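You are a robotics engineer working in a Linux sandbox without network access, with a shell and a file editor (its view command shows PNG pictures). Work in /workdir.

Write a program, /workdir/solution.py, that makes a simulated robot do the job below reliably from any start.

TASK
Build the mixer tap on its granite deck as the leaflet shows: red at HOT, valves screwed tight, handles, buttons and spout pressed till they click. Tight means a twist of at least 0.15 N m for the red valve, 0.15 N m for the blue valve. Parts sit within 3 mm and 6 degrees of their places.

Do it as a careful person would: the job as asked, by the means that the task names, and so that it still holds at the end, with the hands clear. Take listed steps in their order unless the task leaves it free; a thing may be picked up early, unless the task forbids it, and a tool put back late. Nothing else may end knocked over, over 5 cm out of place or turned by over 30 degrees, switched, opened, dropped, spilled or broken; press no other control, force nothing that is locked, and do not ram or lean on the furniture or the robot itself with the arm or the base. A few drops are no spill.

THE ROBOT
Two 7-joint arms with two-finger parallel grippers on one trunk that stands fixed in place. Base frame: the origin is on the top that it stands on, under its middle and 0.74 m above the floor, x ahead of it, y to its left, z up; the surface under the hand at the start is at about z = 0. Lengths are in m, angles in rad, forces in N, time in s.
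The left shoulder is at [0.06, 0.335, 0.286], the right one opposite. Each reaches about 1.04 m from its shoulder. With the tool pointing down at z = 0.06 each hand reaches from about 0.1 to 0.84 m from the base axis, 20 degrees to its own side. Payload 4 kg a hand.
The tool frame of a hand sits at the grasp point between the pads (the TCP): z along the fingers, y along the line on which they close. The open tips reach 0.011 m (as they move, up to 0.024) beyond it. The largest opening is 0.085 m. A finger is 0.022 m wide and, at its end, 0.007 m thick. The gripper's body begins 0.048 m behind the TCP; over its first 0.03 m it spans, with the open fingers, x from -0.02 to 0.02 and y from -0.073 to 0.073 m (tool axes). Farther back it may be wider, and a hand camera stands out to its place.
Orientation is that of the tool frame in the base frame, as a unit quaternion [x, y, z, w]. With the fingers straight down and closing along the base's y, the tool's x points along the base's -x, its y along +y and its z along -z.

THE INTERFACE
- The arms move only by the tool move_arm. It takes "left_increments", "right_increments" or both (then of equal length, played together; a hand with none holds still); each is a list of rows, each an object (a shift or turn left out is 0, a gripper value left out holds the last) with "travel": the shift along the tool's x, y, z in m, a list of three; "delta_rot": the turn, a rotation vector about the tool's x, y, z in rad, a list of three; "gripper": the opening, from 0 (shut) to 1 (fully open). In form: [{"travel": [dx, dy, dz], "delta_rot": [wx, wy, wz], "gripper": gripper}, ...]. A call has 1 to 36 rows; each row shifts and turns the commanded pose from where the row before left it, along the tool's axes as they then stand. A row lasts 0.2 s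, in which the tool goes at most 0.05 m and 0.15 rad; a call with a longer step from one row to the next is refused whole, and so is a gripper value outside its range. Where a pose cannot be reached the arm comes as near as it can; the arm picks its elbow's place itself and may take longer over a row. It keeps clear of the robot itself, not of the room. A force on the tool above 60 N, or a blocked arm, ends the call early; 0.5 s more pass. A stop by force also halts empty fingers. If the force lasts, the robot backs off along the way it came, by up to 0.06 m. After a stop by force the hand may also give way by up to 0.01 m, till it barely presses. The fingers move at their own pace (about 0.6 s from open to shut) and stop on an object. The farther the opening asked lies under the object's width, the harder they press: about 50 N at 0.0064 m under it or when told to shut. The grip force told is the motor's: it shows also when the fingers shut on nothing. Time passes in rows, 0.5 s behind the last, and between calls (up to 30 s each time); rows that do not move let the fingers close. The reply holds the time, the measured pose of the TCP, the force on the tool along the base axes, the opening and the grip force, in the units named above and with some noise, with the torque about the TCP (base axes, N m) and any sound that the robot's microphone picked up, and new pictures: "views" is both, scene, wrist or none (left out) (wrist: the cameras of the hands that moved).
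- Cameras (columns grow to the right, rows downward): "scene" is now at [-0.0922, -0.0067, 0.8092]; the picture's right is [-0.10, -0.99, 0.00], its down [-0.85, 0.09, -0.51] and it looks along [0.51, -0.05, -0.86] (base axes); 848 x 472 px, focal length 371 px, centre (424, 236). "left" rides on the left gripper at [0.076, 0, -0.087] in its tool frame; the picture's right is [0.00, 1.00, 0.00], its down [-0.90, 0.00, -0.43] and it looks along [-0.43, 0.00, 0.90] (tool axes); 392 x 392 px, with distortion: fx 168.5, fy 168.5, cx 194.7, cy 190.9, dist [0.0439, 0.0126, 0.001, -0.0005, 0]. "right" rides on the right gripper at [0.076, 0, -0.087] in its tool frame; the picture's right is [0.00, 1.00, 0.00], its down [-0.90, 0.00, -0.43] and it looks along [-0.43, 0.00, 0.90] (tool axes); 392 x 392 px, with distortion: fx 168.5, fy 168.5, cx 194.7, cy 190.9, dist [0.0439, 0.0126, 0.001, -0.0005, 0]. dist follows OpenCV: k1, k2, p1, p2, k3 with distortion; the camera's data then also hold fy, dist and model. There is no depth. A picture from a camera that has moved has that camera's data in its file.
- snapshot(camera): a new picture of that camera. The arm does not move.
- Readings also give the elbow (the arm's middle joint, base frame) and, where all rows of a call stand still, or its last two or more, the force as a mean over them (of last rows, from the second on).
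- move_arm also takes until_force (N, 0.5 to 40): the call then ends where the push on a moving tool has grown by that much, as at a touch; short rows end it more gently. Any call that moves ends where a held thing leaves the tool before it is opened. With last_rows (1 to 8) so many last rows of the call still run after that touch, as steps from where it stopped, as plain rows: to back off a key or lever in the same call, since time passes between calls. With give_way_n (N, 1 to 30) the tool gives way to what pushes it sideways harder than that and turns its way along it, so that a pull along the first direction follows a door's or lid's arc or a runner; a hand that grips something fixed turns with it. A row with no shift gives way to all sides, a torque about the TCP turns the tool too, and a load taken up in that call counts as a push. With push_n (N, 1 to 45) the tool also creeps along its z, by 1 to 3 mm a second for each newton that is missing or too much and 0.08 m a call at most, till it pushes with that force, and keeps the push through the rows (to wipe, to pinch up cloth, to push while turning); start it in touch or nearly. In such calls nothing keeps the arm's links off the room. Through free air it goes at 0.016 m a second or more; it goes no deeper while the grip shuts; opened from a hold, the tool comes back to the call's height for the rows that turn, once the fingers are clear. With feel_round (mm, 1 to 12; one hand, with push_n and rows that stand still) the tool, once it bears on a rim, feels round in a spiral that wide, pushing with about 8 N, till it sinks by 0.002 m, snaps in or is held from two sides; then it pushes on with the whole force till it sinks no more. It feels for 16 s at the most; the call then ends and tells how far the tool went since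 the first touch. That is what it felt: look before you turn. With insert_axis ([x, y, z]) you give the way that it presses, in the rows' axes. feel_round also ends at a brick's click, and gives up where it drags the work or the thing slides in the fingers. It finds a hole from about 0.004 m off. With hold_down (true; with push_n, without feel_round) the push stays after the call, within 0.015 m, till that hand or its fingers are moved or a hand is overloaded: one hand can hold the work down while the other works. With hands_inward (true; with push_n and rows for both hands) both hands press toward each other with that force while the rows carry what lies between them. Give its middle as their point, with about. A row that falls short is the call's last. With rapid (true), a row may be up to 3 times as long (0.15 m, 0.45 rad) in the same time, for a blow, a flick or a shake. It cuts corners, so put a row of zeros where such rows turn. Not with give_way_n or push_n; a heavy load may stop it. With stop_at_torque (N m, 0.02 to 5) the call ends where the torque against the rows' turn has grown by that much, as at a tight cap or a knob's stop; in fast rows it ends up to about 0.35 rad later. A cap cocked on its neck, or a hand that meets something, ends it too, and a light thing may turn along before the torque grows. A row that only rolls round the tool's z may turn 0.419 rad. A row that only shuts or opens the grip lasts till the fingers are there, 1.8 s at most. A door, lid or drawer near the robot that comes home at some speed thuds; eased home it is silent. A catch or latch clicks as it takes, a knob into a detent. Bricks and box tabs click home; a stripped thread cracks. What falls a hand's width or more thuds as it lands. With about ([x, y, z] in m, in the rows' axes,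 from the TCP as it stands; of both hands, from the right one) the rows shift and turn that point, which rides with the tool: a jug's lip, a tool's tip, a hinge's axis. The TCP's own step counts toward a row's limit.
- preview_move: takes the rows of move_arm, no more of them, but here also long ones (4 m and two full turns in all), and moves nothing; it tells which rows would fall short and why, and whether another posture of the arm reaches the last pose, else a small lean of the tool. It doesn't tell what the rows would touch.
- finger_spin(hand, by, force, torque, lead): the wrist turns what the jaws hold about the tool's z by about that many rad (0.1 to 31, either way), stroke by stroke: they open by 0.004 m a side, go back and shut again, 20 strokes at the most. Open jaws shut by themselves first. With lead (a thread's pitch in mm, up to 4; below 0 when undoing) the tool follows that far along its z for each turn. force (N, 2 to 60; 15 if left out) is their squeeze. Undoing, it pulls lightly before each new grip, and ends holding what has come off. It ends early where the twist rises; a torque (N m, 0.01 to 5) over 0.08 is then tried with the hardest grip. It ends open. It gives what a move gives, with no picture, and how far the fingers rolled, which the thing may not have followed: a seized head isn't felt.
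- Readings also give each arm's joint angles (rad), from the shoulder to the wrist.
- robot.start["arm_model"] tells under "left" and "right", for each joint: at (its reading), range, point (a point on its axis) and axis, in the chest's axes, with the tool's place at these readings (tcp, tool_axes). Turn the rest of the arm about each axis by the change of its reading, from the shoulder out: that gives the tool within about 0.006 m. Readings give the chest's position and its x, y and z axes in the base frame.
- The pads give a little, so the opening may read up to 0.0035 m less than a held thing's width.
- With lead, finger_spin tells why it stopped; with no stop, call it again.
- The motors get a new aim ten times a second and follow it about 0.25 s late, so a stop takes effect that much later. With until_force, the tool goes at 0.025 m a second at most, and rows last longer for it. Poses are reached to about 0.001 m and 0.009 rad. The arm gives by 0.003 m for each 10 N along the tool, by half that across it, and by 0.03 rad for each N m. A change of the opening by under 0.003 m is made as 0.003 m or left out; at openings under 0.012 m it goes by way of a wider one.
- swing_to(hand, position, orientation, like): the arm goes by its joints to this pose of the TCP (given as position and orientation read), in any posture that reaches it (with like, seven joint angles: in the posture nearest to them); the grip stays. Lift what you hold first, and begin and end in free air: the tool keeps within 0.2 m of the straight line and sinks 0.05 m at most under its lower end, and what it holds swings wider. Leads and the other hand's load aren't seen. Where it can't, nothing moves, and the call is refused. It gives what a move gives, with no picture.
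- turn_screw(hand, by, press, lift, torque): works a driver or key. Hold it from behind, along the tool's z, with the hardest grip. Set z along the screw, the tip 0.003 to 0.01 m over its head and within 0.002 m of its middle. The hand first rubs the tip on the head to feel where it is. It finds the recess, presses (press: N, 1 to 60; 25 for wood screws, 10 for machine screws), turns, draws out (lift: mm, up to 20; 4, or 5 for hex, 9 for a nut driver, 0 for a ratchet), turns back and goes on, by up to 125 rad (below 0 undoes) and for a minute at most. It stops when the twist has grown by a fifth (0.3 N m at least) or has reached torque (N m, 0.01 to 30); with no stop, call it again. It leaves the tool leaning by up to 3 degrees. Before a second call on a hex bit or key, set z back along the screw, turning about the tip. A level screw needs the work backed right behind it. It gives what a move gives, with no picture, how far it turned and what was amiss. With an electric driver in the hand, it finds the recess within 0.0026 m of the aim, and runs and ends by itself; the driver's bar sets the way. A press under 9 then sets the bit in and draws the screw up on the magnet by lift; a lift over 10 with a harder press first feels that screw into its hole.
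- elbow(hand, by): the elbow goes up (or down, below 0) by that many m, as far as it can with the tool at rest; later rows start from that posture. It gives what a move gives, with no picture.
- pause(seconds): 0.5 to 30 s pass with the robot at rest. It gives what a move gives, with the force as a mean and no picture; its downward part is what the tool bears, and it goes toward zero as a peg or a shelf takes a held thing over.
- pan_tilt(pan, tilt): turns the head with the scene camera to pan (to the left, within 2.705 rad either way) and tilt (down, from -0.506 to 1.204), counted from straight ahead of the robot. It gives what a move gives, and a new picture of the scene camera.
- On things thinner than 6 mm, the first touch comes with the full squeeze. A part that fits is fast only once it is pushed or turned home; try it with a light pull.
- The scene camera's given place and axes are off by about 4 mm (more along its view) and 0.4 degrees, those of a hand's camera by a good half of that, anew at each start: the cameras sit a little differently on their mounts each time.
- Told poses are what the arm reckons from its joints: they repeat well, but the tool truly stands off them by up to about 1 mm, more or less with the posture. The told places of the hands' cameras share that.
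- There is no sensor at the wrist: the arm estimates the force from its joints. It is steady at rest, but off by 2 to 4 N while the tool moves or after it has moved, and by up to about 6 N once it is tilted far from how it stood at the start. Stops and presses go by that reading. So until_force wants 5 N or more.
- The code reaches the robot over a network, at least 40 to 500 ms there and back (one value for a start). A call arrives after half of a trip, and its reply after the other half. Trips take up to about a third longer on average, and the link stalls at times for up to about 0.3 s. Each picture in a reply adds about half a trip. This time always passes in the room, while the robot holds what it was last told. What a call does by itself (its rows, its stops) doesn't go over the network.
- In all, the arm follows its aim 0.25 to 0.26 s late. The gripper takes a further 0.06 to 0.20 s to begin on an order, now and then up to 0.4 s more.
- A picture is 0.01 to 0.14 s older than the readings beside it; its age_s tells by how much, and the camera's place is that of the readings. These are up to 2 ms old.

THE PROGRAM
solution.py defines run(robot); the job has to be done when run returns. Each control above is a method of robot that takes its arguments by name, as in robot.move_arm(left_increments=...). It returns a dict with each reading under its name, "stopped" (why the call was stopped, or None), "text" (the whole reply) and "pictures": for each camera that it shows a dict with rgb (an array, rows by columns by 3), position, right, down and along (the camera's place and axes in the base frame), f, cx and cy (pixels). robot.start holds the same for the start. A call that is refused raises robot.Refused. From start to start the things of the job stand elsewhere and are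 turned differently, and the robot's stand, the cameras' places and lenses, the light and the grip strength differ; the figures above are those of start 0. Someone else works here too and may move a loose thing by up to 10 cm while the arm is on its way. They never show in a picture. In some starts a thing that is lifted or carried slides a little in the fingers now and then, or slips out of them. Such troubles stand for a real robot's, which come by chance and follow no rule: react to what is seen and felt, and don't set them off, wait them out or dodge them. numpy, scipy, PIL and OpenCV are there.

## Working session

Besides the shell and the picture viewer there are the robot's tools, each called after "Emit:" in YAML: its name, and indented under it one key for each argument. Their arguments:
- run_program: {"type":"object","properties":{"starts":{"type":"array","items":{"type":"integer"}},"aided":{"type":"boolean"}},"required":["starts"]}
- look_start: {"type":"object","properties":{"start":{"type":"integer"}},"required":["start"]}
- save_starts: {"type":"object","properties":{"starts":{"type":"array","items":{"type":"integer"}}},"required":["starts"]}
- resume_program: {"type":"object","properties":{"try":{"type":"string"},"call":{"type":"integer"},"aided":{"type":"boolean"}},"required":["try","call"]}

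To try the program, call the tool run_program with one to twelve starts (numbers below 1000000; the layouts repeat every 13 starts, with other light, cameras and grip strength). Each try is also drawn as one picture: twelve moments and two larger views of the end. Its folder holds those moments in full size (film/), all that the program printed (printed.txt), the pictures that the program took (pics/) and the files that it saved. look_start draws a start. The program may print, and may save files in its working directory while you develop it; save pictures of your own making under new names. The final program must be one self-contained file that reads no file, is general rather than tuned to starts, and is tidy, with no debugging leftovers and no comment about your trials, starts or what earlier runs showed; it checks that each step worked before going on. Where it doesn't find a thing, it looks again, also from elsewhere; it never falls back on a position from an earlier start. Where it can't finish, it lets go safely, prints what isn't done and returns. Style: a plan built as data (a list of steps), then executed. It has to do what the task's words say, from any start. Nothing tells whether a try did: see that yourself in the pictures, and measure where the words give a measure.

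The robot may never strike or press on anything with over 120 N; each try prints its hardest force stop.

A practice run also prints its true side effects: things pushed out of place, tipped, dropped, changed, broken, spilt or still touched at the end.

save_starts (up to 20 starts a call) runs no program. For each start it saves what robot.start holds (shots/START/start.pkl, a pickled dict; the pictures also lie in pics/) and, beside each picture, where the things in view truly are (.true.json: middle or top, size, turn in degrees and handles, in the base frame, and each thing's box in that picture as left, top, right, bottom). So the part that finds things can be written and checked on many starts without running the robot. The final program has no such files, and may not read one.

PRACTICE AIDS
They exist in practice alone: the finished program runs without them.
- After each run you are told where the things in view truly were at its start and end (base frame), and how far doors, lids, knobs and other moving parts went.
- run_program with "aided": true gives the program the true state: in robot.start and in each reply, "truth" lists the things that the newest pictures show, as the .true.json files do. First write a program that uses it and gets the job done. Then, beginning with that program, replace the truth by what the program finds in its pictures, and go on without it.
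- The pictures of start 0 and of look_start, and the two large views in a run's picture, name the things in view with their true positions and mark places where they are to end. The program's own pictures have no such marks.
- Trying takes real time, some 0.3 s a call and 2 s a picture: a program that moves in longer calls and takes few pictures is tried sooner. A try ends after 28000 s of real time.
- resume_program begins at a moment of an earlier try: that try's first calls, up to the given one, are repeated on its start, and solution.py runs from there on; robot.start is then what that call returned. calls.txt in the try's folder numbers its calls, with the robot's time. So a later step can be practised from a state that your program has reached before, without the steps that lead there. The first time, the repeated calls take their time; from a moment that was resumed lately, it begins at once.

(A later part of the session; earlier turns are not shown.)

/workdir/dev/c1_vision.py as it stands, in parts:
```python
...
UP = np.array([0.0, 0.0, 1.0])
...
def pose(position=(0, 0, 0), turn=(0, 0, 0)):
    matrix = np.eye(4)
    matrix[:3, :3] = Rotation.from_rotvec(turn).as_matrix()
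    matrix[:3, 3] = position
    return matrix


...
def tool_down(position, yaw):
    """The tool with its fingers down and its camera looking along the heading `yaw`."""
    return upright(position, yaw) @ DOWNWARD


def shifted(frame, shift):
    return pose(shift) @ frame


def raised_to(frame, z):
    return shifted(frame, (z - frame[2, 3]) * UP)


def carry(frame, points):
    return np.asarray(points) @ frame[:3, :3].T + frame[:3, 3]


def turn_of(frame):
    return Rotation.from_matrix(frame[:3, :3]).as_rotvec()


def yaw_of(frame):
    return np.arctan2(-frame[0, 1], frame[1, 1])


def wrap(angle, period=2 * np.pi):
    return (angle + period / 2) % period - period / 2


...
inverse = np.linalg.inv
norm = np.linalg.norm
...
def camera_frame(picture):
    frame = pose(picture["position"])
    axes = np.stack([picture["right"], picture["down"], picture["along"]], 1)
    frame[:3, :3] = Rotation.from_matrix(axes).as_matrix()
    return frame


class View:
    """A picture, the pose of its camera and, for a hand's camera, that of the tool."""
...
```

```bash
cd /workdir; cat dev/base.py; cat dev/p3.py; cat dev/t_cal.py; cat dev/show.py
```

```text
import numpy as np, cv2, pickle, time
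from scipy.spatial.transform import Rotation as Rot

def tool_down(yaw):
    """fingers down; yaw = direction of -tool x (the way the camera looks)"""
    c, s = np.cos(yaw), np.sin(yaw)
    return np.array([[-c, -s, 0], [-s, c, 0], [0, 0, -1.0]])

def ray(cam, uv):
    uv = np.atleast_2d(np.asarray(uv, float))
    K = np.array([[cam['f'],0,cam['cx']],[0,cam.get('fy',cam['f']),cam['cy']],[0,0,1]])
    d = np.asarray(cam.get('dist', np.zeros(5)), float)
    n = cv2.undistortPointsIter(uv[:,None,:], K, d, None, None, (3,50,1e-9))[:,0]
    return n[:,:1]*np.asarray(cam['right']) + n[:,1:]*np.asarray(cam['down']) + np.asarray(cam['along'])

def on_plane(cam, uv, z):
    r = ray(cam, uv); p = np.asarray(cam['position'])
    return p + r*((z-p[2])/r[:,2])[:,None]

def project(cam, P):
    d = np.asarray(P, float) - np.asarray(cam['position'])
    z = d@np.asarray(cam['along'])
    x = d@np.asarray(cam['right'])/z; y = d@np.asarray(cam['down'])/z
    k1,k2,p1,p2,k3 = cam.get('dist', np.zeros(5))
    r2 = x*x+y*y; g = 1+r2*(k1+r2*(k2+r2*k3))
    xd = x*g+2*p1*x*y+p2*(r2+2*x*x); yd = y*g+p1*(r2+2*y*y)+2*p2*x*y
    return np.stack([cam['f']*xd+cam['cx'], cam.get('fy',cam['f'])*yd+cam['cy']], -1)

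class Rig:
    def __init__(s, robot):
        s.robot = robot; s.last = dict(robot.start); s.log = []
        s.cmd = {h: s.pose(h) for h in ('left','right')}
    def pose(s, h):
        return np.array(s.last[h+'_position']), Rot.from_quat(s.last[h+'_orientation']).as_matrix()
    def call(s, name, **kw):
        r = getattr(s.robot, name)(**kw)
        s.last.update(r)
        return r
    def rows(s, p0, R0, p1, R1, step=0.04, turn=0.14, grip=None):
        rv = Rot.from_matrix(R0.T@R1).as_rotvec()
        n = max(1, int(np.ceil(max(np.linalg.norm(p1-p0)/step, np.linalg.norm(rv)/turn))))
        out = []
        for i in range(n):
            R = R0@Rot.from_rotvec(rv*i/n).as_matrix()
            row = dict(travel=(R.T@(p1-p0)/n).tolist(), delta_rot=(rv/n).tolist())
            if grip is not None: row['gripper'] = grip
            out.append(row)
        return out
    def report(s, h, what, r):
        p, R = s.cmd[h]; p1, R1 = s.pose(h)
        print(round(s.last['t'],1), h, what, np.round(p1*1000,1), 'err', np.round((p1-p)*1000,1), np.round(Rot.from_matrix(R.T@R1).as_rotvec()*1000), 'J', s.last[h+'_joint angles'], 'F', s.last[h+'_ft_force'], 'T', s.last[h+'_wrist_torque'], 'w', s.last[h+'_grip_width'], s.last[h+'_finger_force'])
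        extra = [l for l in r['text'].split('\n') if not l.startswith(('left_','right_','t:','chest','head pan')) and 'joints allow' not in l]
        if r['stopped'] or extra: print('     >>', r['stopped'], extra)
    def go(s, h, p, R=None, step=0.04, grip=None, still=0, tag=None, **kw):
        p0, R0 = s.cmd[h]
        if R is None: R = R0
        p = np.array(p, float)
        rows = s.rows(p0, R0, p, R, step, grip=grip)+[dict(travel=[0,0,0])]*still
        while rows:
            k = dict(kw)
            if tag is not None and len(rows)<=36: k['views']='wrist'
            r = s.call('move_arm', **{h+'_increments': rows[:36]}, **k)
            rows = rows[36:]
            if r['stopped']: break
        s.cmd[h] = (p, R)
        s.report(h, 'go', r)
        if r['stopped']: s.cmd[h] = s.pose(h)
        if tag is not None: s.keep(h, r, tag)
        return r
    def keep(s, cam, r, tag):
        s.log.append(dict(tag=tag, cam=cam, pic=r['pictures'][cam], read={k:v for k,v in {**s.last, **r}.items() if k not in('pictures','arm_model')}))
    def snap(s, cam, tag=''):
        r = s.robot.snapshot(camera=cam)
        s.keep(cam, r, tag)
        return r['pictures'][cam]
    def dump(s, name='log.pkl'):
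        pickle.dump(s.log, open(name,'wb'))

CAM_P = np.array([0.076,0,-0.087])
CAM_R = np.array([[0,1,0],[-0.9034,0,-0.4287],[-0.4287,0,0.9034]]).T  # columns right, down, along in tool
def cam_pose(eye, target, up=(0,0,1)):
    a = np.array(target,float)-eye; a/=np.linalg.norm(a)
    r = np.cross(a, up); r/=np.linalg.norm(r); d = np.cross(a, r)
    Rc = np.stack([r,d,a],1)
    R = Rot.from_matrix(Rc@CAM_R.T).as_matrix()
    return np.array(eye)-R@CAM_P, R
def run(robot):
    g = Rig(robot)
    T = robot.start['truth']
    def get(n,i=0): return [t for t in T if t['name']==n][i]
    def frame(t):
        a = np.radians(t['yaw']-90); return a, np.array([np.cos(a),np.sin(a),0]), np.array([-np.sin(a),np.cos(a),0])
    Z = np.array([0,0,1.])
    d = get('granite tap deck'); a,u,v = frame(d); c = np.array(d['centre']); c[2]=0.0
    g.go('left',[0.3,0.36,0.36], tool_down(1.2))
    for h,sg in (('right',-1),('left',1)):
        y0 = a+sg*np.pi/2
        g.go(h, c+0.3*Z, tool_down(y0))
        g.go(h, c+0.24*Z, tool_down(y0), still=2, tag='cal')
        for dy,z,k in ((0,0.15,0),(-0.7,0.15,0),(0.8,0.15,0),(1.57,0.15,0),(0,0.15,1),(0,0.15,-1),(0,0.19,0)):
            g.go(h, c+z*Z+0.015*u+k*0.09*v, tool_down(y0+sg*dy), still=2, tag='cal')
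            r = g.call('pause', seconds=0.5); g.report(h,'pause',r)
        for ax,an in ((0,0.3),(0,-0.3),(1,0.3),(1,-0.3)):
            rv = np.zeros(3); rv[ax]=an
            g.go(h, c+0.165*Z, tool_down(y0)@Rot.from_rotvec(rv).as_matrix(), still=2, tag='cal')
        g.go(h, c+0.3*Z, tool_down(y0))
        g.go(h, [0.4,sg*0.36,0.36], tool_down(sg*1.2))
    g.dump()
import sys,time,pickle; sys.path.insert(0,'dev')
from c1_vision import *
np.set_printoptions(precision=2,suppress=True,linewidth=200)
def toolf(l):
    h=l['cam']; T=pose(l['read'][h+'_position']); T[:3,:3]=Rotation.from_quat(l['read'][h+'_orientation']).as_matrix(); return T
for run in ('005_start3','005_start8'):
    LL=pickle.load(open(f'runs/{run}/log.pkl','rb'))
    d=[t for t in LL[0]['read']['truth'] if 'deck' in t['name']][0]
    deck=upright([d['centre'][0]+0.003,d['centre'][1]-0.002,DECK_TOP],np.radians(d['yaw']-90+1.5))
    sp=None
    for h in ('right','left'):
        L=[l for l in LL if l['cam']==h]
        V=[View(l['pic'],camera_frame(l['pic']),toolf(l)) for l in L]
        m0=inverse(V[0].tool)@V[0].frame
        t=time.time(); m,dk=calibrate(V,m0,deck); 
        print(run,h,m[:3,3]*1000,turn_of(m)*1000,dk[2,3]*1000,time.time()-t)
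        V=[v.with_mount(m) for v in V]
        fit,s=map_deck(V,dk); print('deck',fit.frame[:3,3]*1000,np.degrees(yaw_of(fit.frame)),fit.support,fit.sigma*1000,time.time()-t)
        if sp is None: sp=s
        else:
            a,b=match_grain(sp,s,6); print('mosaic diff',np.median(b-a,0)*1000, np.polyfit(a[:,1],(b-a)[:,0],1)[0]*1000)
        for v in V:
            r=register(v,fit.frame,s)
            f=fit_edges([v],r,socket_edges(),(0.01,0.01,0,0,0,0.1)); e=inverse(r)@f.frame
            print('   reg',(inverse(fit.frame)@r)[:3,3]*1000,(yaw_of(r)-yaw_of(fit.frame))*1000, 'single fit',e[:2,3]*1000,round(yaw_of(e)*1000,1),round(f.support,2))
    cv2.imwrite('v/a.png',np.nan_to_num(sp)*400+128)
import sys,pickle,cv2,numpy as np
# show.py log.pkl out idx,idx.. [x0,y0,x1,y1] scale cols gamma
L=pickle.load(open(sys.argv[1],'rb'))
idx=[int(i) for i in sys.argv[3].split(',')] if sys.argv[3]!='all' else range(len(L))
x0,y0,x1,y1=[int(i) for i in sys.argv[4].split(',')]
k=float(sys.argv[5]); cols=int(sys.argv[6]); gam=float(sys.argv[7]) if len(sys.argv)>7 else 0.8
ims=[]
for i in idx:
    im=L[i]['pic']['rgb'][y0:y1,x0:x1,::-1]
    im=(255*(im/255.)**gam).astype(np.uint8)
    im=cv2.resize(im,None,fx=k,fy=k,interpolation=cv2.INTER_CUBIC)
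    cv2.putText(im,f"{i} {L[i]['tag']}",(5,18),0,0.55,(0,255,255),1)
    ims.append(im)
while len(ims)%cols: ims.append(ims[0]*0)
cv2.imwrite(sys.argv[2],np.vstack([np.hstack(ims[i:i+cols]) for i in range(0,len(ims),cols)]))
```

View /workdir/start0/pics/000_scene.png

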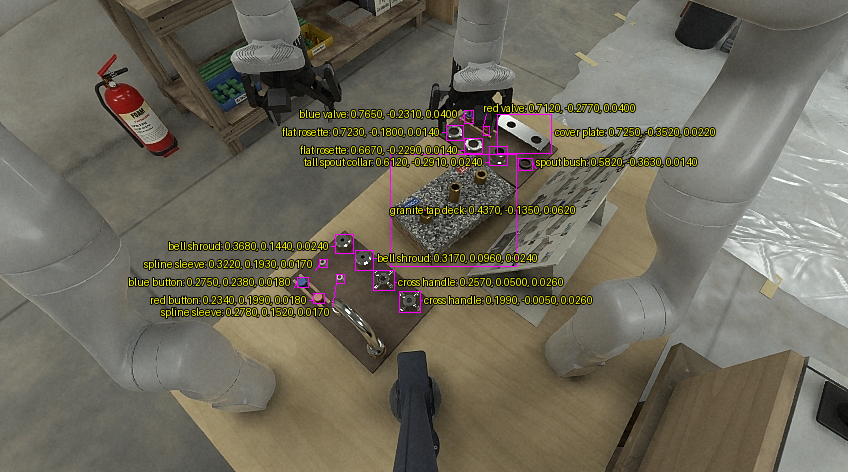

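```bash
cd /workdir; ls shots/0 shots/0/* ; cat shots/0/pics/*scene*.true.json 2>/dev/null | head -c 5000 || true; ls v; cat dev/p2.py; cat dev/geo2.py
```

```text
shots/0/start.pkl

shots/0:
pics
start.pkl

shots/0/pics:
000_left.json
000_left.png
000_left.true.json
000_right.json
000_right.png
000_right.true.json
000_scene.json
000_scene.png
000_scene.true.json
{"time_s": 0.0, "things": [{"name": "granite tap deck", "centre": [0.437, -0.135, 0.062], "size": [0.28, 0.16, 0.123], "yaw": 124.0, "tilt": 0, "foot_top_z": [0.0, 0.123], "box": [390, 154, 516, 266]}, {"name": "cover plate", "centre": [0.725, -0.352, 0.022], "size": [0.244, 0.056, 0.01], "yaw": -139.0, "tilt": 0, "foot_top_z": [0.017, 0.027], "box": [497, 114, 551, 153]}, {"name": "flat rosette", "centre": [0.723, -0.18, 0.014], "size": [0.052, 0.052, 0.01], "yaw": 131.0, "tilt": 0, "foot_top_z": [0.009, 0.019], "box": [446, 125, 463, 140]}, {"name": "bell shroud", "centre": [0.368, 0.144, 0.024], "size": [0.041, 0.041, 0.03], "yaw": 133.0, "tilt": 0, "foot_top_z": [0.009, 0.039], "box": [335, 234, 353, 253]}, {"name": "spline sleeve", "centre": [0.322, 0.193, 0.017], "size": [0.015, 0.015, 0.016], "yaw": 133.0, "tilt": 0, "foot_top_z": [0.009, 0.025], "box": [319, 259, 327, 267]}, {"name": "flat rosette", "centre": [0.667, -0.229, 0.014], "size": [0.052, 0.052, 0.01], "yaw": 131.0, "tilt": 0, "foot_top_z": [0.009, 0.019], "box": [464, 138, 482, 153]}, {"name": "bell shroud", "centre": [0.317, 0.096, 0.024], "size": [0.041, 0.041, 0.03], "yaw": 133.0, "tilt": 0, "foot_top_z": [0.009, 0.039], "box": [355, 250, 373, 270]}, {"name": "spline sleeve", "centre": [0.278, 0.152, 0.017], "size": [0.015, 0.015, 0.016], "yaw": 133.0, "tilt": 0, "foot_top_z": [0.009, 0.025], "box": [336, 274, 344, 283]}, {"name": "tall spout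 collar", "centre": [0.612, -0.291, 0.024], "size": [0.042, 0.042, 0.03], "yaw": 131.0, "tilt": 0, "foot_top_z": [0.009, 0.039], "box": [489, 146, 507, 165]}, {"name": "spout bush", "centre": [0.582, -0.363, 0.014], "size": [0.037, 0.037, 0.01], "yaw": 131.0, "tilt": 0, "foot_top_z": [0.009, 0.019], "box": [518, 158, 532, 170]}, {"name": "red valve", "centre": [0.712, -0.277, 0.04], "size": [0.028, 0.025, 0.056], "yaw": 131.0, "tilt": 0, "foot_top_z": [0.012, 0.068], "box": [483, 126, 489, 135]}, {"name": "cross handle", "centre": [0.257, 0.05, 0.026], "size": [0.058, 0.058, 0.033], "yaw": 133.0, "tilt": 0, "foot_top_z": [0.009, 0.042], "box": [373, 270, 394, 290]}, {"name": "red button", "centre": [0.234, 0.199, 0.018], "size": [0.022, 0.022, 0.016], "yaw": 133.0, "tilt": 0, "foot_top_z": [0.011, 0.026], "box": [313, 293, 324, 303]}, {"name": "blue valve", "centre": [0.765, -0.231, 0.04], "size": [0.028, 0.025, 0.056], "yaw": 131.0, "tilt": 0, "foot_top_z": [0.012, 0.068], "box": [464, 110, 473, 123]}, {"name": "cross handle", "centre": [0.199, -0.005, 0.026], "size": [0.058, 0.058, 0.033], "yaw": 133.0, "tilt": 0, "foot_top_z": [0.009, 0.042], "box": [399, 291, 420, 312]}, {"name": "blue button", "centre": [0.275, 0.238, 0.018], "size": [0.022, 0.022, 0.016], "yaw": 133.0, "tilt": 0, "foot_top_z": [0.011, 0.026], "box": [297, 277, 308, 287]}]}a.png
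b.png
m0.png
m1.png
def run(robot):
    g = Rig(robot)
    T = robot.start['truth']
    def get(n,i=0): return [t for t in T if t['name']==n][i]
    def frame(t):
        a = np.radians(t['yaw']-90); return a, np.array([np.cos(a),np.sin(a),0]), np.array([-np.sin(a),np.cos(a),0])
    Z = np.array([0,0,1.])
    def view(h, tgt, yaw, pitch, d, tag, safe):
        # pitch: camera axis from the vertical
        f = np.array([np.cos(yaw),np.sin(yaw),0]); a = f*np.sin(pitch)-Z*np.cos(pitch)
        R = Rot.from_rotvec(np.cross(-Z,f)*(pitch-0.443)).as_matrix()@tool_down(yaw)
        p = tgt-a*d-R@CAM_P
        if p[2]<safe: p = p-a*(safe-p[2])/np.cos(pitch)
        g.go(h,p,R); g.snap(h,tag)
    # right arm: deck + right mat
    g.go('left',[0.36,0.28,0.39])
    d = get('granite tap deck'); a,u,v = frame(d); c = np.array(d['centre']); c[2]=0.1
    g.go('right', c+0.25*Z, tool_down(a))
    for k in (1,0,-1):
        view('right', c+0.015*u+k*0.09*v, a, 0.2, 0.12, 'deck', 0.145)
        view('right', c+0.015*u+k*0.09*v, a, 0.443, 0.12, 'deck', 0.145)
    g.go('right', c+0.1*Z, tool_down(a-1.57))
    for k in (1,0,-1):
        view('right', c+0.015*u+k*0.09*v, a-1.57, 0.9, 0.12, 'deckside', 0.145)
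    a,u,v = frame(get('red valve'))
    for n,i,safe in [('flat rosette',1,0.085),('tall spout collar',0,0.07),('spout bush',0,0.07),('red valve',0,0.085),('cover plate',0,0.085)]:
        c = np.array(get(n,i)['centre'])
        p,R = g.pose('right'); g.go('right',[p[0],p[1],max(p[2],0.17)])
        g.go('right', [c[0],c[1],0.17], tool_down(a-1.57))
        view('right', c, a-1.57, 0.1, 0.12, n, safe)
        view('right', c, a-1.57, 0.443, 0.12, n, safe)
        view('right', c, a-1.57, 0.7, 0.12, n, safe)
    c = np.array(get('red valve')['centre'])
    p,R = g.pose('right'); g.go('right',[p[0],p[1],0.2])
    g.go('right',[c[0],c[1],0.2],tool_down(a))
    view('right', c, a, 0.8, 0.10, 'valve', 0.06)
    p,R = g.pose('right'); g.go('right',[p[0],p[1],0.3], tool_down(a))
    # left arm
    a,u,v = frame(get('red button'))
    for n,i,safe,yaw in [('bell shroud',1,0.06,0),('spline sleeve',1,0.055,0),('cross handle',0,0.06,0)]:
        c = np.array(get(n,i)['centre'])
        g.go('left', [c[0],c[1],0.3 if n=='bell shroud' else 0.12], tool_down(a+yaw))
        view('left', c, a+yaw, 0.1, 0.12, n, safe)
        view('left', c, a+yaw, 0.443, 0.12, n, safe)
    p,R = g.pose('left'); g.go('left',[p[0],p[1],0.3])
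    c = np.array(get('red button')['centre'])
    g.go('left', [c[0],c[1],0.3], tool_down(a+1.57))
    s = c-0.125*u; s[2]=0.12
    view('left', s, a+1.57, 0.1, 0.25, 'spout', 0.27)
    view('left', s, a+1.57, 0.9, 0.3, 'spout', 0.27)
    view('left', s-0.02*Z, a+1.57, 1.2, 0.22, 'spout', 0.15)
    g.dump()
import sys; sys.path.insert(0,'dev')
from geo import *
def rimpts(c,ctr,r,win=0.0015,n=48):
    th=np.arange(n)*2*np.pi/n; d=np.stack([np.cos(th),np.sin(th),0*th],1)
    s=np.arange(-win,win+1e-9,0.0001)
    P=ctr+d[:,None]*(r+s)[None,:,None]
    uv=project(c,P).astype(np.float32)
    im=cv2.remap(np.sqrt(c['rgb'].astype(np.float32)),uv[...,0],uv[...,1],cv2.INTER_CUBIC)
    from scipy.ndimage import gaussian_filter1d
    g=np.linalg.norm(gaussian_filter1d(im,3,axis=1,order=1,mode='nearest'),axis=2)
    k=g.argmax(1); ok=(k>0)&(k<len(s)-1)&(g.max(1)>0.25*np.percentile(g.max(1),80))
    return uv[np.arange(n),k][ok]
def fit(name,cs,ctr,r,win=0.0015):
    x=np.array([*ctr,r])
    for it in range(5):
        U=[rimpts(c,x[:3],x[3],win if it<2 else 0.001) for c in cs]
        def res(x): return np.concatenate([np.linalg.norm((on_plane(c,u,x[2])-x[:3]),axis=1)-x[3] for c,u in zip(cs,U) if len(u)])*1000
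        x=least_squares(res,x,loss='cauchy',f_scale=0.2,x_scale=1e-3).x
    print(name,x*1000,'med',np.median(abs(res(x))).round(2),len(res(x)))
    return x
if __name__=='__main__':
    d=get('granite tap deck'); a=np.radians(35); u=np.array([np.cos(a),np.sin(a),0]); v=np.array([-np.sin(a),np.cos(a),0]); o=np.array(d['centre']); o[2]=0
    Z=np.array([0,0,1.])
    cv2.imwrite('v/a.png',np.vstack([np.hstack([ortho(C[k],o+0.015*u+y*v,z,a) for k in vs]) for y,z,vs in ((0.09,0.1,(0,1,2,6)),(0,0.123,(2,3,0,4)),(-0.09,0.1,(4,5,2,8)))]+[np.hstack([ortho(C[k],np.array(get('cover plate')['centre'])+y*np.array([np.cos(0.733),np.sin(0.733),0]),0.027,0.733) for k,y in ((21,-0.09),(21,0),(21,0.09),(22,0.09))])]))
    for nm,y,z,r,vs in (('cold in',0.09,0.1,0.0085,(0,1,2,3,6,7)),('cold out',0.09,0.1,0.013,(0,1,2,3,6,7)),('mid in',0,0.123,0.009,(0,2,3,4,5,7,8)),('mid out',0,0.123,0.012,(0,2,3,4,5,7,8)),('hot in',-0.09,0.1,0.0085,(2,3,4,5,8))):
        x=fit(nm,[C[k] for k in vs],o+0.015*u+y*v+z*Z,r,0.002); print('   local',(x[:3]-o)@u*1000,(x[:3]-o)@v*1000)
    def top(n,i,z,dx=0): c=np.array(get(n,i)['centre']); c[2]=z; return c+dx
    off=0.0017*np.array([-0.67,0.74,0]); offl=np.array([0,-0.0015,0])
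    fit('ros in',[C[k] for k in (9,10,12,13,18,19,20)],top('flat rosette',1,0.019,off),0.0155)
    fit('col in',[C[k] for k in (9,12,13,15,16,18,19)],top('tall spout collar',0,0.039,off),0.0135)
    fit('col out',[C[k] for k in (9,12,13,15,16,18,19)],top('tall spout collar',0,0.039,off),0.0195)
    fit('bush in',[C[k] for k in (9,15,16,17,18,21)],top('spout bush',0,0.019,off),0.0135)
    fit('bush out',[C[k] for k in (9,15,16,17,18,21)],top('spout bush',0,0.019,off),0.018)
    fit('valve disc',[C[k] for k in (9,18,19,20,21,22,23)],top('red valve',0,0.04,off),0.0105)
    fit('valve tip',[C[k] for k in (9,18,19,20,21,22,23)],top('red valve',0,0.067,off),0.0035)
    pu=np.array([np.cos(0.733),np.sin(0.733),0])
    for y,r in ((-0.09,0.015),(0,0.013),(0.09,0.015)): fit('plate hole',[C[k] for k in (18,19,21,22,23)],top('cover plate',0,0.027,off+y*pu),r,0.002)
    fit('shroud in',[C[k] for k in (25,26,27,28)],top('bell shroud',1,0.039,offl),0.0047)
    fit('sleeve in',[C[k] for k in (25,26,27,28)],top('spline sleeve',1,0.025,offl),0.004)
    fit('sleeve out',[C[k] for k in (25,26,27,28)],top('spline sleeve',1,0.025,offl),0.0075)
    fit('handle in',[C[k] for k in (25,26,27,29,30)],top('cross handle',0,0.042,offl),0.0063)
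    fit('handle out',[C[k] for k in (25,26,27,29,30)],top('cross handle',0,0.042,offl),0.013)
    fit('button',[C[k] for k in (25,26,27,28)],top('red button',0,0.026,offl),0.0095)
```

```bash
cd /workdir; python3 dev/show.py runs/004_start3/log.pkl v/a.png 2,9,12,15,18,21,25,27,29,31,32,33 0,0,392,300 1.25 4; cat runs/006_start3/printed.txt | head -20; python3 - <<'E'
import pickle
s=pickle.load(open('shots/0/start.pkl','rb'))
print(s.keys()); print(s['arm_model']); print(s['text'])
E
```

```text
/workdir/runs/006_start3 True ['.link', 'solution.py', 'printed.txt', 'pics']
1.0 left elbow [357.4 116.5 384.9] err [ 0.1 -0.1  0. ] [0. 0. 0.] J [0.223, 0.15, -0.471, 1.464, 0.066, 1.545, 2.45] F [-0.2, 0.0, -0.1] T [0.0, -0.02, 0.01] w 0.0851 0.1
     >> None ['left hand out of reach, approached as far as the arm can: row 1']
2.1 right elbow [ 337.  -165.8  382.4] err [ 0.  -0.1  0. ] [ 0. -0.  2.] J [0.274, 0.026, -0.264, 1.592, 0.007, 1.522, 2.606] F [0.1, 0.0, 0.1] T [-0.01, 0.05, -0.02] w 0.0851 0.2
     >> None ['right hand out of reach, approached as far as the arm can: row 1']
3.9 left go [500.  160.6 399.5] err [ 0.   0.6 -0.5] [-6. -3.  1.] J [0.166, 0.414, -0.354, 1.063, 0.145, 1.689, 2.367] F [-1.1, -1.1, -1.8] T [0.26, -0.13, -0.06] w 0.0851 0.1
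6.3 right go [ 413.3 -170.9  249.8] err [ 0.3 -0.2 -0.2] [ 2. -1.  3.] J [0.3, 0.255, -0.154, 1.759, 0.044, 1.131, 1.714] F [-0.2, 0.5, -1.5] T [-0.27, -0.22, 0.06] w 0.0851 0.0
9.5 right go [ 417.4 -168.2  160.1] err [ 0.3 -0.4  0.1] [-3.  1.  3.] J [0.527, 0.377, 0.136, 1.916, -0.063, 0.85, 0.251] F [0.7, 1.6, -0.5] T [-0.23, -0.19, 0.12] w 0.0851 0.1
11.1 right go [ 416.8 -167.7  110.1] err [-0.3  0.1  0.1] [-3.  1. -1.] J [0.534, 0.468, 0.147, 1.983, -0.098, 0.696, 0.284] F [0.0, 0.9, 0.4] T [-0.1, -0.08, 0.04] w 0.0851 0.1
13.6 right go [ 417.2 -168.1   84.6] err [ 0.1 -0.3 14.6] [-1.  2. -1.] J [0.518, 0.522, 0.131, 2.005, -0.11, 0.618, 0.297] F [-1.1, 0.4, 0.0] T [-0.12, -0.4, 0.18] w 0.0851 0.3
     >> stopped in row 9 (right hand): the force on the tool changed by as much as was asked; the commanded pose now lies on the row's line, as far along as the tool got ["stopped in row 9 (right hand): the force on the tool changed by as much as was asked; the commanded pose now lies on the row's line, as far along as the tool got"]
14.9 right pause [ 417.2 -168.    84.6] err [0.  0.1 0. ] [-2. -1. -0.] J [0.52, 0.522, 0.131, 2.005, -0.108, 0.618, 0.297] F [-1.0, 0.3, -0.4] T [-0.13, -0.4, 0.15] w 0.0851 0.4
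16.1 right go [ 417.3 -167.2  159.9] err [ 0.2  0.6 -0.1] [-4.  5. -1.] J [0.538, 0.375, 0.148, 1.92, -0.07, 0.846, 0.26] F [1.2, 1.8, -0.3] T [-0.3, 0.08, -0.02] w 0.0563 0.0
17.6 right go [ 417.3 -167.5  109.6] err [ 0.2  0.3 -0.4] [-3.  1. -1.] J [0.522, 0.469, 0.131, 1.981, -0.089, 0.695, 0.278] F [0.7, -0.2, 0.2] T [0.01, -0.01, 0.02] w 0.0563 0.0
19.9 right go [ 416.8 -167.5   93.3] err [-0.3  0.3 23.3] [-3.  1. -1.] J [0.513, 0.503, 0.122, 1.998, -0.096, 0.646, 0.284] F [1.1, 0.6, 1.0] T [-0.2, 0.11, 0.12] w 0.0563 0.3
     >> stopped in row 6 (right hand): the force on the tool changed by as much as was asked; the commanded pose now lies on the row's line, as far along as the tool got ["stopped in row 6 (right hand): the force on the tool changed by as much as was asked; the commanded pose now lies on the row's line, as far along as the tool got"]
21.2 right pause [ 416.9 -167.4   93.3] err [0.1 0.1 0. ] [0. 0. 0.] J [0.515, 0.503, 0.122, 1.998, -0.096, 0.644, 0.283] F [1.2, 0.7, 0.2] T [-0.2, 0.11, 0.13] w 0.0563 0.1
22.4 right go [ 417.  -167.9  160.4] err [-0.1 -0.1  0.4] [-1.  4. -1.] J [0.525, 0.374, 0.134, 1.918, -0.065, 0.848, 0.257] F [-1.2, -1.7, -3.5] T [0.25, -0.31, 0.04] w 0.0403 0.0
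24.0 right go [ 417.3 -168.4  109.6] err [ 0.2 -0.6 -0.4] [-3.  1. -1.] J [0.51, 0.469, 0.119, 1.981, -0.08, 0.695, 0.272] F [-0.7, 1.7, -1.7] T [-0.26, -0.18, 0.2] w 0.0403 0.1
25.9 right go [ 417.5 -167.9   96.1] err [ 0.4 -0.1 26.1] [-3.  1. -1.] J [0.504, 0.497, 0.112, 1.995, -0.086, 0.653, 0.276] F [-1.6, 1.9, 0.8] T [-0.33, -0.38, -0.09] w 0.0403 0.0
dict_keys(['stopped', 'text', 't', 'left_position', 'left_orientation', 'left_ft_force', 'left_wrist_torque', 'left_grip_width', 'left_finger_force', 'left_joint angles', 'left_elbow', 'right_position', 'right_orientation', 'right_ft_force', 'right_wrist_torque', 'right_grip_width', 'right_finger_force', 'right_joint angles', 'right_elbow', 'chest position', 'chest axes', 'head pan, tilt', 'pictures', 'arm_model'])
{'left': {'at': [0.04957, 0.28658, -0.54507, 1.38789, 0.14626, 1.50692, 2.55534], 'range': [[-3.05433, 3.05433], [-2.19911, 2.19911], [-3.05433, 3.05433], [0.03491, 2.53073], [-3.05433, 3.05433], [-2.04204, 2.04204], [-3.05433, 3.05433]], 'point': [[0.06, 0.33, -0.1283], [0.0603, 0.3354, 0.0], [0.12, 0.3388, 0.2018], [0.1759, 0.3305, 0.4046], [0.3458, 0.2103, 0.3923], [0.4338, 0.1517, 0.3856], [0.4337, 0.1513, 0.2182]], 'axis': [[0.0, 0.0, -1.0], [0.0496, 0.9988, 0.0], [0.2822, -0.014, 0.9592], [0.5391, 0.8294, -0.1465], [0.8316, -0.5517, -0.0632], [0.5528, 0.8333, -0.001], [-0.0001, -0.0011, -1.0]], 'slides': [False, False, False, False, False, False, False], 'tcp': [0.4337, 0.1512, 0.0761], 'tool_axes': [[-1.0, -0.0005, 0.0001], [-0.0005, 1.0, -0.0011], [-0.0001, -0.0011, -1.0]]}, 'right': {'at': [0.04835, 0.32742, -0.56339, 1.52001, 0.1782, 1.34443, 2.51293], 'range': [[-3.05433, 3.05433], [-2.19911, 2.19911], [-3.05433, 3.05433], [0.03491, 2.53073], [-3.05433, 3.05433], [-2.04204, 2.04204], [-3.05433, 3.05433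]], 'point': [[0.06, -0.33, -0.1283], [0.0603, -0.3354, 0.0], [0.1281, -0.3385, 0.1992], [0.1922, -0.33, 0.3995], [0.3532, -0.2055, 0.3541], [0.4367, -0.1447, 0.3304], [0.4368, -0.1446, 0.1629]], 'axis': [[0.0, 0.0, 1.0], [-0.0484, 0.9988, 0.0], [-0.3211, -0.0156, -0.9469], [-0.546, 0.82, 0.1717], [-0.7891, -0.5722, 0.2235], [-0.5872, 0.8094, -0.0011], [-0.0014, 0.0003, 1.0]], 'slides': [False, False, False, False, False, False, False], 'tcp': [0.437, -0.1447, 0.0209], 'tool_axes': [[-1.0, 0.001, -0.0014], [0.001, 1.0, -0.0003], [0.0014, -0.0003, -1.0]]}}
t: 0.0
left_position: [0.4338, 0.1512, 0.3618]
left_orientation: [0.0, 1.0, -0.001, 0.0]
left_ft_force: [0.0, 0.0, 0.0]
left_wrist_torque: [0.0, 0.0, 0.0]
left_grip_width: 0.0853
left_finger_force: 0.2
left_joint angles: [0.049, 0.286, -0.545, 1.388, 0.147, 1.506, 2.555]
left_elbow: [0.1759, 0.331, 0.6901]
right_position: [0.4369, -0.1448, 0.3067]
right_orientation: [0.001, 1.0, 0.0, 0.001]
right_ft_force: [0.0, 0.0, 0.0]
right_wrist_torque: [0.0, 0.0, 0.0]
right_grip_width: 0.0853
right_finger_force: 0.1
right_joint angles: [0.049, 0.328, -0.564, 1.52, 0.178, 1.344, 2.513]
right_elbow: [0.192, -0.3298, 0.6848]
chest position: [-0.0002, -0.0001, 0.2858]
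chest axes: [[1.0, 0.0, 0.0], [0.0, 1.0, 0.0], [0.0, 0.0, 1.0]]
head pan, tilt: [-0.099, 1.033]
```

View /workdir/v/a.png

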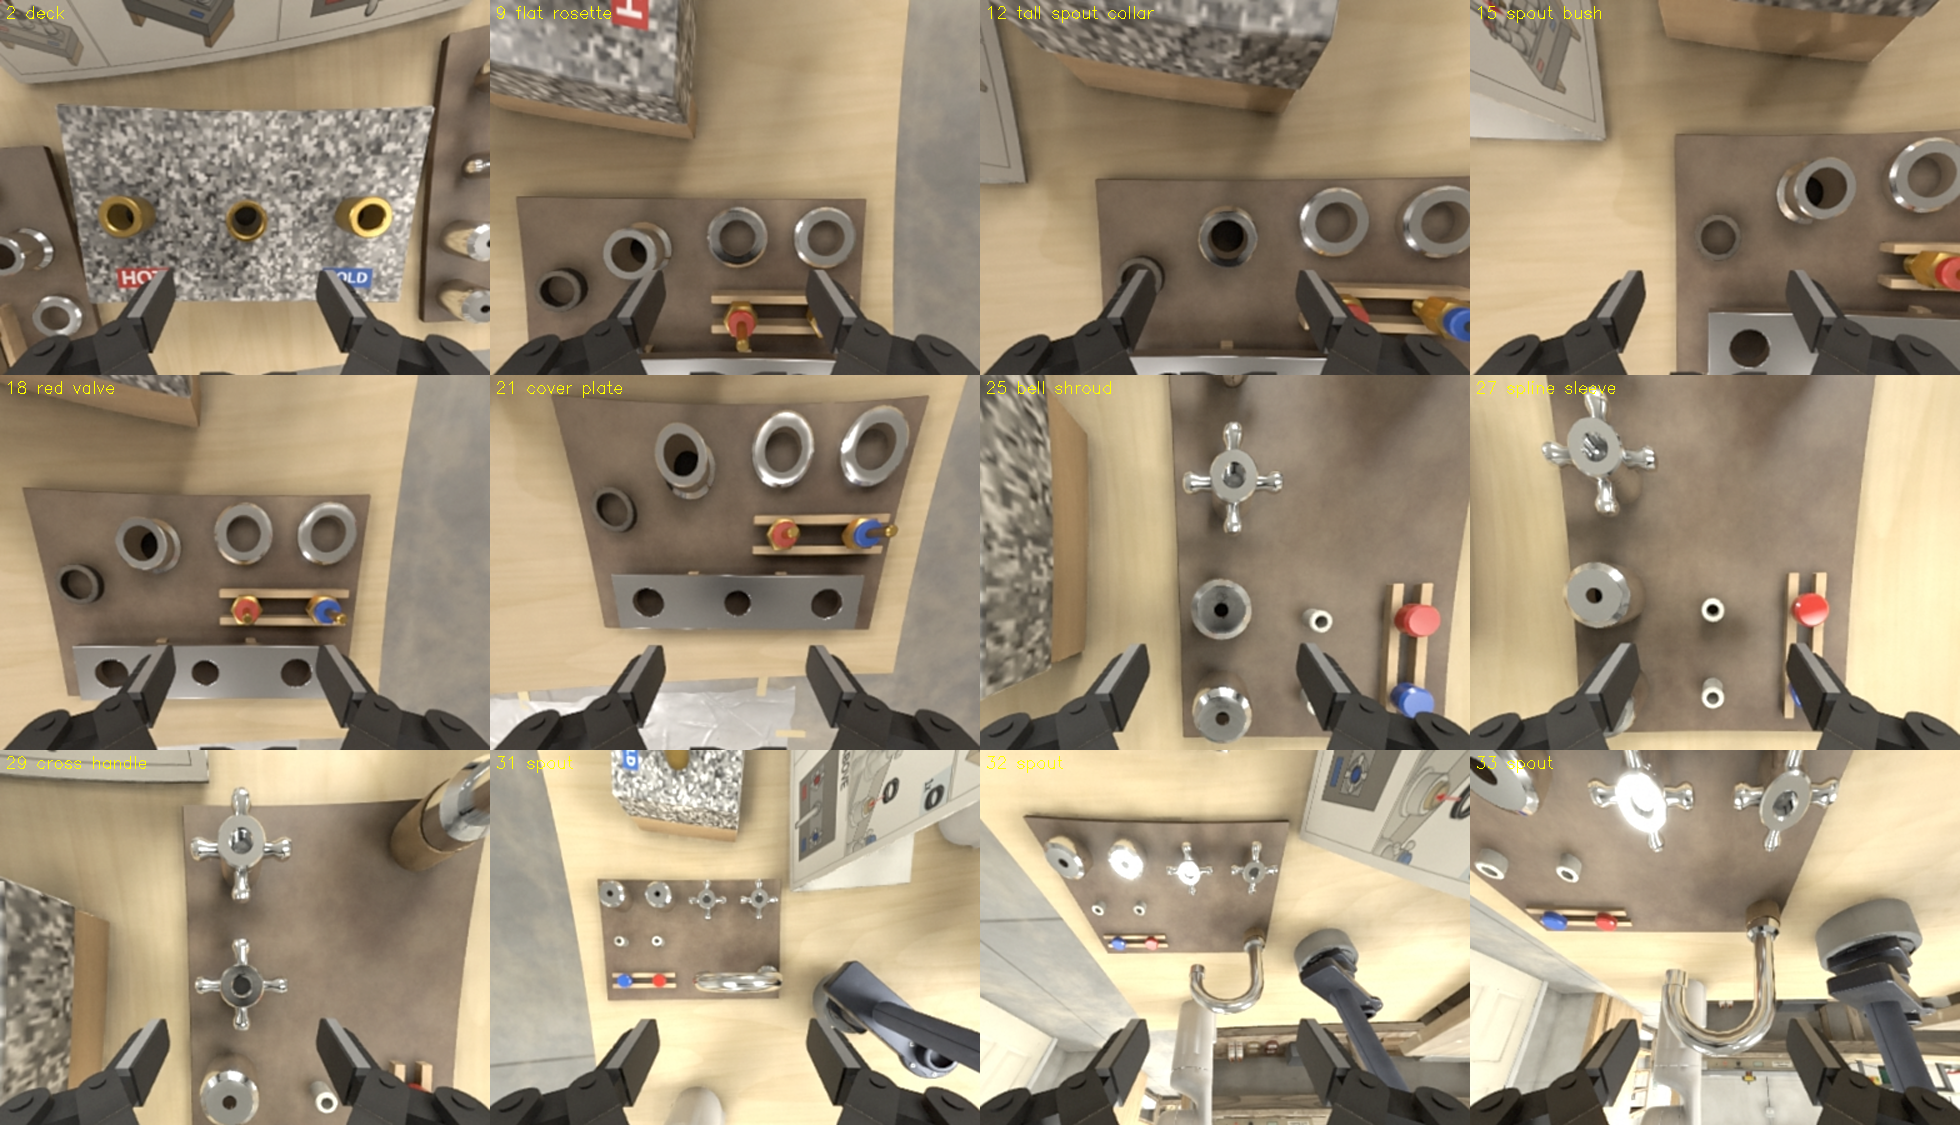

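```bash
cd /workdir; python3 - <<'E'
import pickle,sys
sys.path.insert(0,'dev')
from c1_vision import *
L=pickle.load(open('runs/005_start3/log.pkl','rb'))
l=L[3]
print({k:v for k,v in l['pic'].items() if k!='rgb'})
print({k:v for k,v in l['read'].items() if k not in('truth','text')})
np.set_printoptions(precision=2,suppress=True,linewidth=200)
for l in L[:24]:
    h=l['cam']; T=pose(l['read'][h+'_position']); T[:3,:3]=Rotation.from_quat(l['read'][h+'_orientation']).as_matrix()
    C=camera_frame(l['pic']); m=inverse(T)@C
    print(h,m[:3,3]*1000,turn_of(m)*1000, (C[:3,3]-carry(T,[0.076,0,-0.087]))*1000)
E
cat runs/006_start3/calls.txt | head -12; ls runs/006_start3
```

```text
{'position': array([ 0.4796, -0.0595,  0.2376]), 'right': array([ 0.9828, -0.1848, -0.0042]), 'down': array([-0.1653, -0.889 ,  0.4271]), 'along': array([-0.0826, -0.419 , -0.9042]), 'f': 168.5, 'cx': 194.7, 'cy': 190.9, 'fy': 168.5, 'dist': array([ 0.0439,  0.0126,  0.001 , -0.0005,  0.    ]), 'model': 'radial', 'age_s': 0.029}
{'stopped': None, 't': 16.4, 'left_position': [0.2998, 0.3599, 0.3606], 'left_orientation': [-0.564, 0.826, 0.001, 0.003], 'left_ft_force': [0.6, -0.9, -0.8], 'left_wrist_torque': [0.26, 0.21, -0.06], 'left_grip_width': 0.0851, 'left_finger_force': 0.1, 'left_joint angles': [-0.19, -0.171, -0.052, 1.838, -0.005, 1.471, 2.084], 'left_elbow': [-0.012, 0.3218, 0.7001], 'right_position': [0.4665, -0.1336, 0.1501], 'right_orientation': [0.77, 0.638, 0.0, -0.002], 'right_ft_force': [1.3, 2.1, -0.5], 'right_wrist_torque': [-0.34, -0.04, -0.02], 'right_grip_width': 0.0851, 'right_finger_force': 0.1, 'right_joint angles': [0.501, 0.506, 0.082, 1.731, -0.056, 0.909, 0.988], 'right_elbow': [0.242, -0.2371, 0.6539], 'chest position': [-0.0001, -0.0002, 0.2859], 'chest axes': [[1.0, 0.0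, 0.0], [0.0, 1.0, 0.0], [0.0, 0.0, 1.0]], 'head pan, tilt': [-0.082, 1.021], "left joints allow a turn about the tool's z of": [1.047, -6.283], "right joints allow a turn about the tool's z of": [5.061, -3.142], 'left_mean force': [0.7, -0.97, -0.75], 'right_mean force': [1.31, 1.92, -0.67]}
right [ 76.83  -1.32 -86.96] [-349.27 -348.16 1541.48] [-1.56 -0.08 -0.04]
right [ 76.84  -1.39 -87.13] [-347.51 -348.59 1541.14] [-1.62 -0.11  0.13]
right [ 77.    -0.5  -87.42] [-347.22 -346.4  1539.91] [-1.09 -0.23  0.41]
right [ 75.47  -1.17 -87.3 ] [-347.32 -348.65 1541.3 ] [-1.25 -0.31  0.31]
right [ 74.31  -0.94 -87.3 ] [-347.55 -348.44 1541.12] [-1.92 -0.2   0.3 ]
right [ 77.    -1.27 -87.41] [-347.77 -347.21 1541.71] [-1.62  0.1   0.4 ]
right [ 76.65  -1.4  -87.09] [-349.53 -347.78 1541.04] [-1.53 -0.27  0.1 ]
right [ 76.83  -1.   -87.36] [-347.05 -348.99 1540.47] [-1.29  0.11  0.37]
right [ 76.73  -1.13 -86.88] [-348.45 -348.97 1538.99] [-1.34 -0.04  0.22]
right [ 76.69  -1.22 -87.43] [-348.58 -347.15 1541.81] [-1.45 -0.18  0.05]
right [ 76.43  -1.26 -87.17] [-346.53 -346.22 1539.76] [-1.24 -0.43  0.29]
right [ 76.38  -1.01 -87.46] [-348.32 -347.77 1542.39] [-1.11 -0.17  0.34]
left [ 76.4    0.55 -86.74] [-351.26 -349.48 1541.03] [-0.22 -0.64 -0.27]
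left [ 76.01   0.76 -86.43] [-351.21 -350.   1541.33] [-0.62 -0.44 -0.57]
left [ 76.12   0.11 -86.5 ] [-350.62 -350.05 1541.26] [-0.12 -0.11 -0.5 ]
left [ 75.66   0.68 -86.24] [-349.38 -350.31 1541.52] [-0.44 -0.62 -0.76]
left [ 75.34   0.51 -86.46] [-346.68 -349.81 1540.39] [-0.25 -0.8  -0.54]
left [ 76.02   0.41 -86.54] [-349.59 -348.55 1540.45] [-0.33 -0.25 -0.46]
left [ 75.85   0.3  -86.54] [-349.91 -348.19 1540.09] [-0.33 -0.05 -0.46]
left [ 75.66   0.05 -86.74] [-349.91 -348.4  1539.97] [-0.23  0.25 -0.26]
left [ 75.57   0.34 -86.68] [-350.59 -348.51 1541.03] [-0.44  0.22 -0.41]
left [ 76.03   0.62 -86.42] [-348.98 -348.57 1541.69] [-0.6  -0.46 -0.37]
left [ 75.88   0.77 -86.52] [-348.55 -350.11 1540.67] [-0.62 -0.46 -0.5 ]
left [ 75.93   0.78 -86.86] [-348.82 -349.69 1542.35] [-0.7  -0.36 -0.11]
1 1.0 s elbow
2 2.1 s elbow
3 3.9 s move_arm
4 6.3 s move_arm
5 9.5 s move_arm
6 11.1 s move_arm
7 13.6 s move_arm
8 14.9 s pause
9 16.1 s move_arm
10 17.6 s move_arm
11 19.9 s move_arm
12 21.2 s pause
calls.txt
film
film.png
log.pkl
pics
printed.txt
solution.py
```

```bash
cd /workdir; cat > dev/c3_hand.py <<'E'


# ----------------------------------------------------------------------------------------------
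# A hand
# ----------------------------------------------------------------------------------------------

FULL_WIDTH = 0.085
TOOL_LENGTH = 0.31  # from the wrist to the TCP
REACH = 0.70  # from the shoulder to the wrist, with the elbow still well bent
ROLL_RANGE = 2.65  # how far the hand may roll either way from looking at its own shoulder
PARK_POSTURE = [0.0, 0.2, 0.0, 1.4, 0.0, 1.55, 1.57]


def tip_depth(width):
    """How far the fingertips reach beyond the TCP at an opening."""
    return np.sqrt(0.05715 ** 2 - (width / 2 - 0.0049) ** 2) - 0.0317


def rows_between(start, goal, step, turn=0.14):
    change = inverse(start) @ goal
    shift, spin = change[:3, 3], turn_of(change)
    count = int(np.ceil(max(norm(shift) / step, norm(spin) / turn, 1)))
    return [{"travel": (shift @ pose(turn=spin * i / count)[:3, :3] / count).tolist(),
             "delta_rot": (spin / count).tolist()} for i in range(count)]


class Hand:
    """An arm: its last readings, the pose that it was last sent to (`aim`) and its camera."""

    def __init__(self, robot, side):
        self.robot, self.side = robot, side
        self.sign = 1 if side == "left" else -1
        self.shoulder = np.add(robot.start["chest position"], robot.start["arm_model"][side]["point"][1])
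        self.read(robot.start)
        self.aim = self.tool
        self.mount = inverse(self.tool) @ camera_frame(robot.start["pictures"][side])

    def read(self, reply):
        self.tool = pose(reply[f"{self.side}_position"], Rotation.from_quat(reply[f"{self.side}_orientation"]).as_rotvec())
        self.width = reply[f"{self.side}_grip_width"]
        self.force = np.array(reply[f"{self.side}_ft_force"])
        self.reply = reply

    def control(self, name, **arguments):
        """Run one of the robot's own controls, after which the aim is wherever the tool stands."""
        self.read(getattr(self.robot, name)(hand=self.side, **arguments))
        self.aim = self.tool
        return self.reply

    def play(self, rows, views="none", **options):
        while rows:
            batch, rows = rows[:36], rows[36:]
            self.read(self.robot.move_arm(**{f"{self.side}_increments": batch},
                                          views="none" if rows else views, **options))
            if self.reply["stopped"]:
                break
        if self.reply["stopped"] or "push_n" in options:
            self.aim = self.tool
        return self.reply

    def move(self, *goals, width=None, step=0.045, still=0, **options):
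        rows = []
        for goal in goals:
            rows += rows_between(self.aim, goal, step)
            self.aim = goal
        rows += [{"travel": [0, 0, 0]} for _ in range(still)]
        if width is not None:
            rows[0]["gripper"] = float(np.clip(width / FULL_WIDTH, 0, 1))
        return self.play(rows, **options)

    def grip(self, width, **options):
        return self.play([{"gripper": float(np.clip(width / FULL_WIDTH, 0, 1))}], **options)

    def steer(self, goal, **options):
        """Go a short way to `goal`, making up for how far the tool stands off its aim."""
        return self.move(self.aim @ inverse(self.tool) @ goal, **options)

    def view(self):
        return View(self.reply["pictures"][self.side], self.tool @ self.mount, self.tool)

    def look(self, *goals, **options):
        self.move(*goals, still=1, views="wrist", **options)
        return self.view()

    def roll(self, tool):
        """How far the hand is rolled from looking at its own shoulder."""
        x, y, _ = self.shoulder - carry(tool, (0, 0, -TOOL_LENGTH))
        return wrap(yaw_of(tool) - np.arctan2(y, x))

    def stretch(self, tool):
        return norm(carry(tool, (0, 0, -TOOL_LENGTH)) - self.shoulder)

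    def in_reach(self, tool):
        """The pose, leant toward the shoulder as far as the arm needs to reach it."""
        toward = np.cross(UP, self.shoulder - tool[:3, 3])
        for lean in np.arange(0, 0.8, 0.02):
            leant = pose(tool[:3, 3], lean * toward / norm(toward)) @ shifted(tool, -tool[:3, 3])
            if self.stretch(leant) <= REACH:
                break
        return leant

    def route(self, goal, height):
        """Up to `height`, across and down to `goal`, with the hand rolling the way that its wrist allows."""
        start = self.aim
        first, last = (raised_to(end, max(end[2, 3], height)) for end in (start, goal))
        middle = (first[:3, 3] + last[:3, 3]) / 2
        x, y, _ = self.shoulder - middle
        halfway = tool_down(middle, np.arctan2(y, x) + (self.roll(start) + self.roll(goal)) / 2)
        return [self.in_reach(first), self.in_reach(halfway), self.in_reach(last), goal]

    def park(self):
        rest = tool_down((0.33, 0.5 * self.sign, 0.42), self.sign * (np.pi / 2 + 0.5))
        self.move(self.in_reach(raised_to(self.aim, max(self.aim[2, 3], 0.38))))
        self.control("swing_to", position=rest[:3, 3].tolist(),
                     orientation=Rotation.from_matrix(rest[:3, :3]).as_quat().tolist(),
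                     like=[-0.5] + PARK_POSTURE[1:])
        self.aim = rest
E
cat > dev/spy.py <<'E'


# ================================ development only ================================
import pickle, os, glob, time, traceback
np.set_printoptions(precision=1, suppress=True, linewidth=200)
SKIP = ('left_', 'right_', 't:', 'chest', 'head pan', 'left joints', 'right joints', 'truth')


class Spy:
    def __init__(self, robot):
        self._robot, self.start, self.Refused = robot, robot.start, robot.Refused
        self.log, self.n, self.tag, self.last = [], 0, '', dict(robot.start)
        self.trace = open('trace.txt', 'w')

    def note(self, *a):
        print(*a, file=self.trace, flush=True)

    def __getattr__(self, name):
        f = getattr(self._robot, name)

        def call(**kw):
            r = f(**kw)
            if name == 'preview_move':
                return r
            self.n += 1
            self.last.update(r)
            h = kw.get('hand') or ('left' if 'left_increments' in kw else 'right')
            rows = kw.get(h + '_increments', [])
            opts = {k: v for k, v in kw.items() if not k.endswith('increments') and k not in ('hand', 'views', 'like', 'position', 'orientation')}
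            g = [round(x['gripper'] * 85, 1) for x in rows if 'gripper' in x]
            L = self.last
            R = Rotation.from_quat(L[h + '_orientation']).as_matrix()
            extra = [l for l in r['text'].split('\n') if l.strip() and not l.startswith(SKIP)]
            self.note(self.n, L['t'], h[0].upper(), name if name != 'move_arm' else len(rows), opts or '', g or '', np.array(L[h + '_position']) * 1000,
                      'yaw', round(np.degrees(yaw_of(R)), 1), 'tilt', R[:2, 2] * 1000, 'F', L[h + '_ft_force'], 'T', L[h + '_wrist_torque'], 'w', L[h + '_grip_width'], L[h + '_finger_force'],
                      'J', [round(j, 1) for j in L[h + '_joint angles']], f'pic{len(self.log)}' if r.get('pictures') else '', '\n      >> ' + ' | '.join(extra) if extra else '')
            for cam, pic in (r.get('pictures') or {}).items():
                self.log.append(dict(tag=self.tag, cam=cam, pic=pic, n=self.n, read={k: v for k, v in self.last.items() if k not in ('pictures', 'arm_model', 'text')}))
            return r
        return call

    def dump(self):
        pickle.dump(self.log, open('log.pkl', 'wb'))
E
cat > dev/e1.py <<'E'
def run(robot):
    robot = Spy(robot)
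    try:
        L, R = Hand(robot, 'left'), Hand(robot, 'right')
        L.park(); R.park()
        for tilt in (0.95,):
            robot.pan_tilt(pan=0.0, tilt=tilt)
        robot.pan_tilt(pan=0.35, tilt=1.1)
        robot.pan_tilt(pan=-0.35, tilt=0.95)
    finally:
        robot.dump()
E
cat dev/c1_vision.py dev/c3_hand.py dev/spy.py dev/e1.py > solution.py; python3 -c "import solution"
```

```text
(no output)
```

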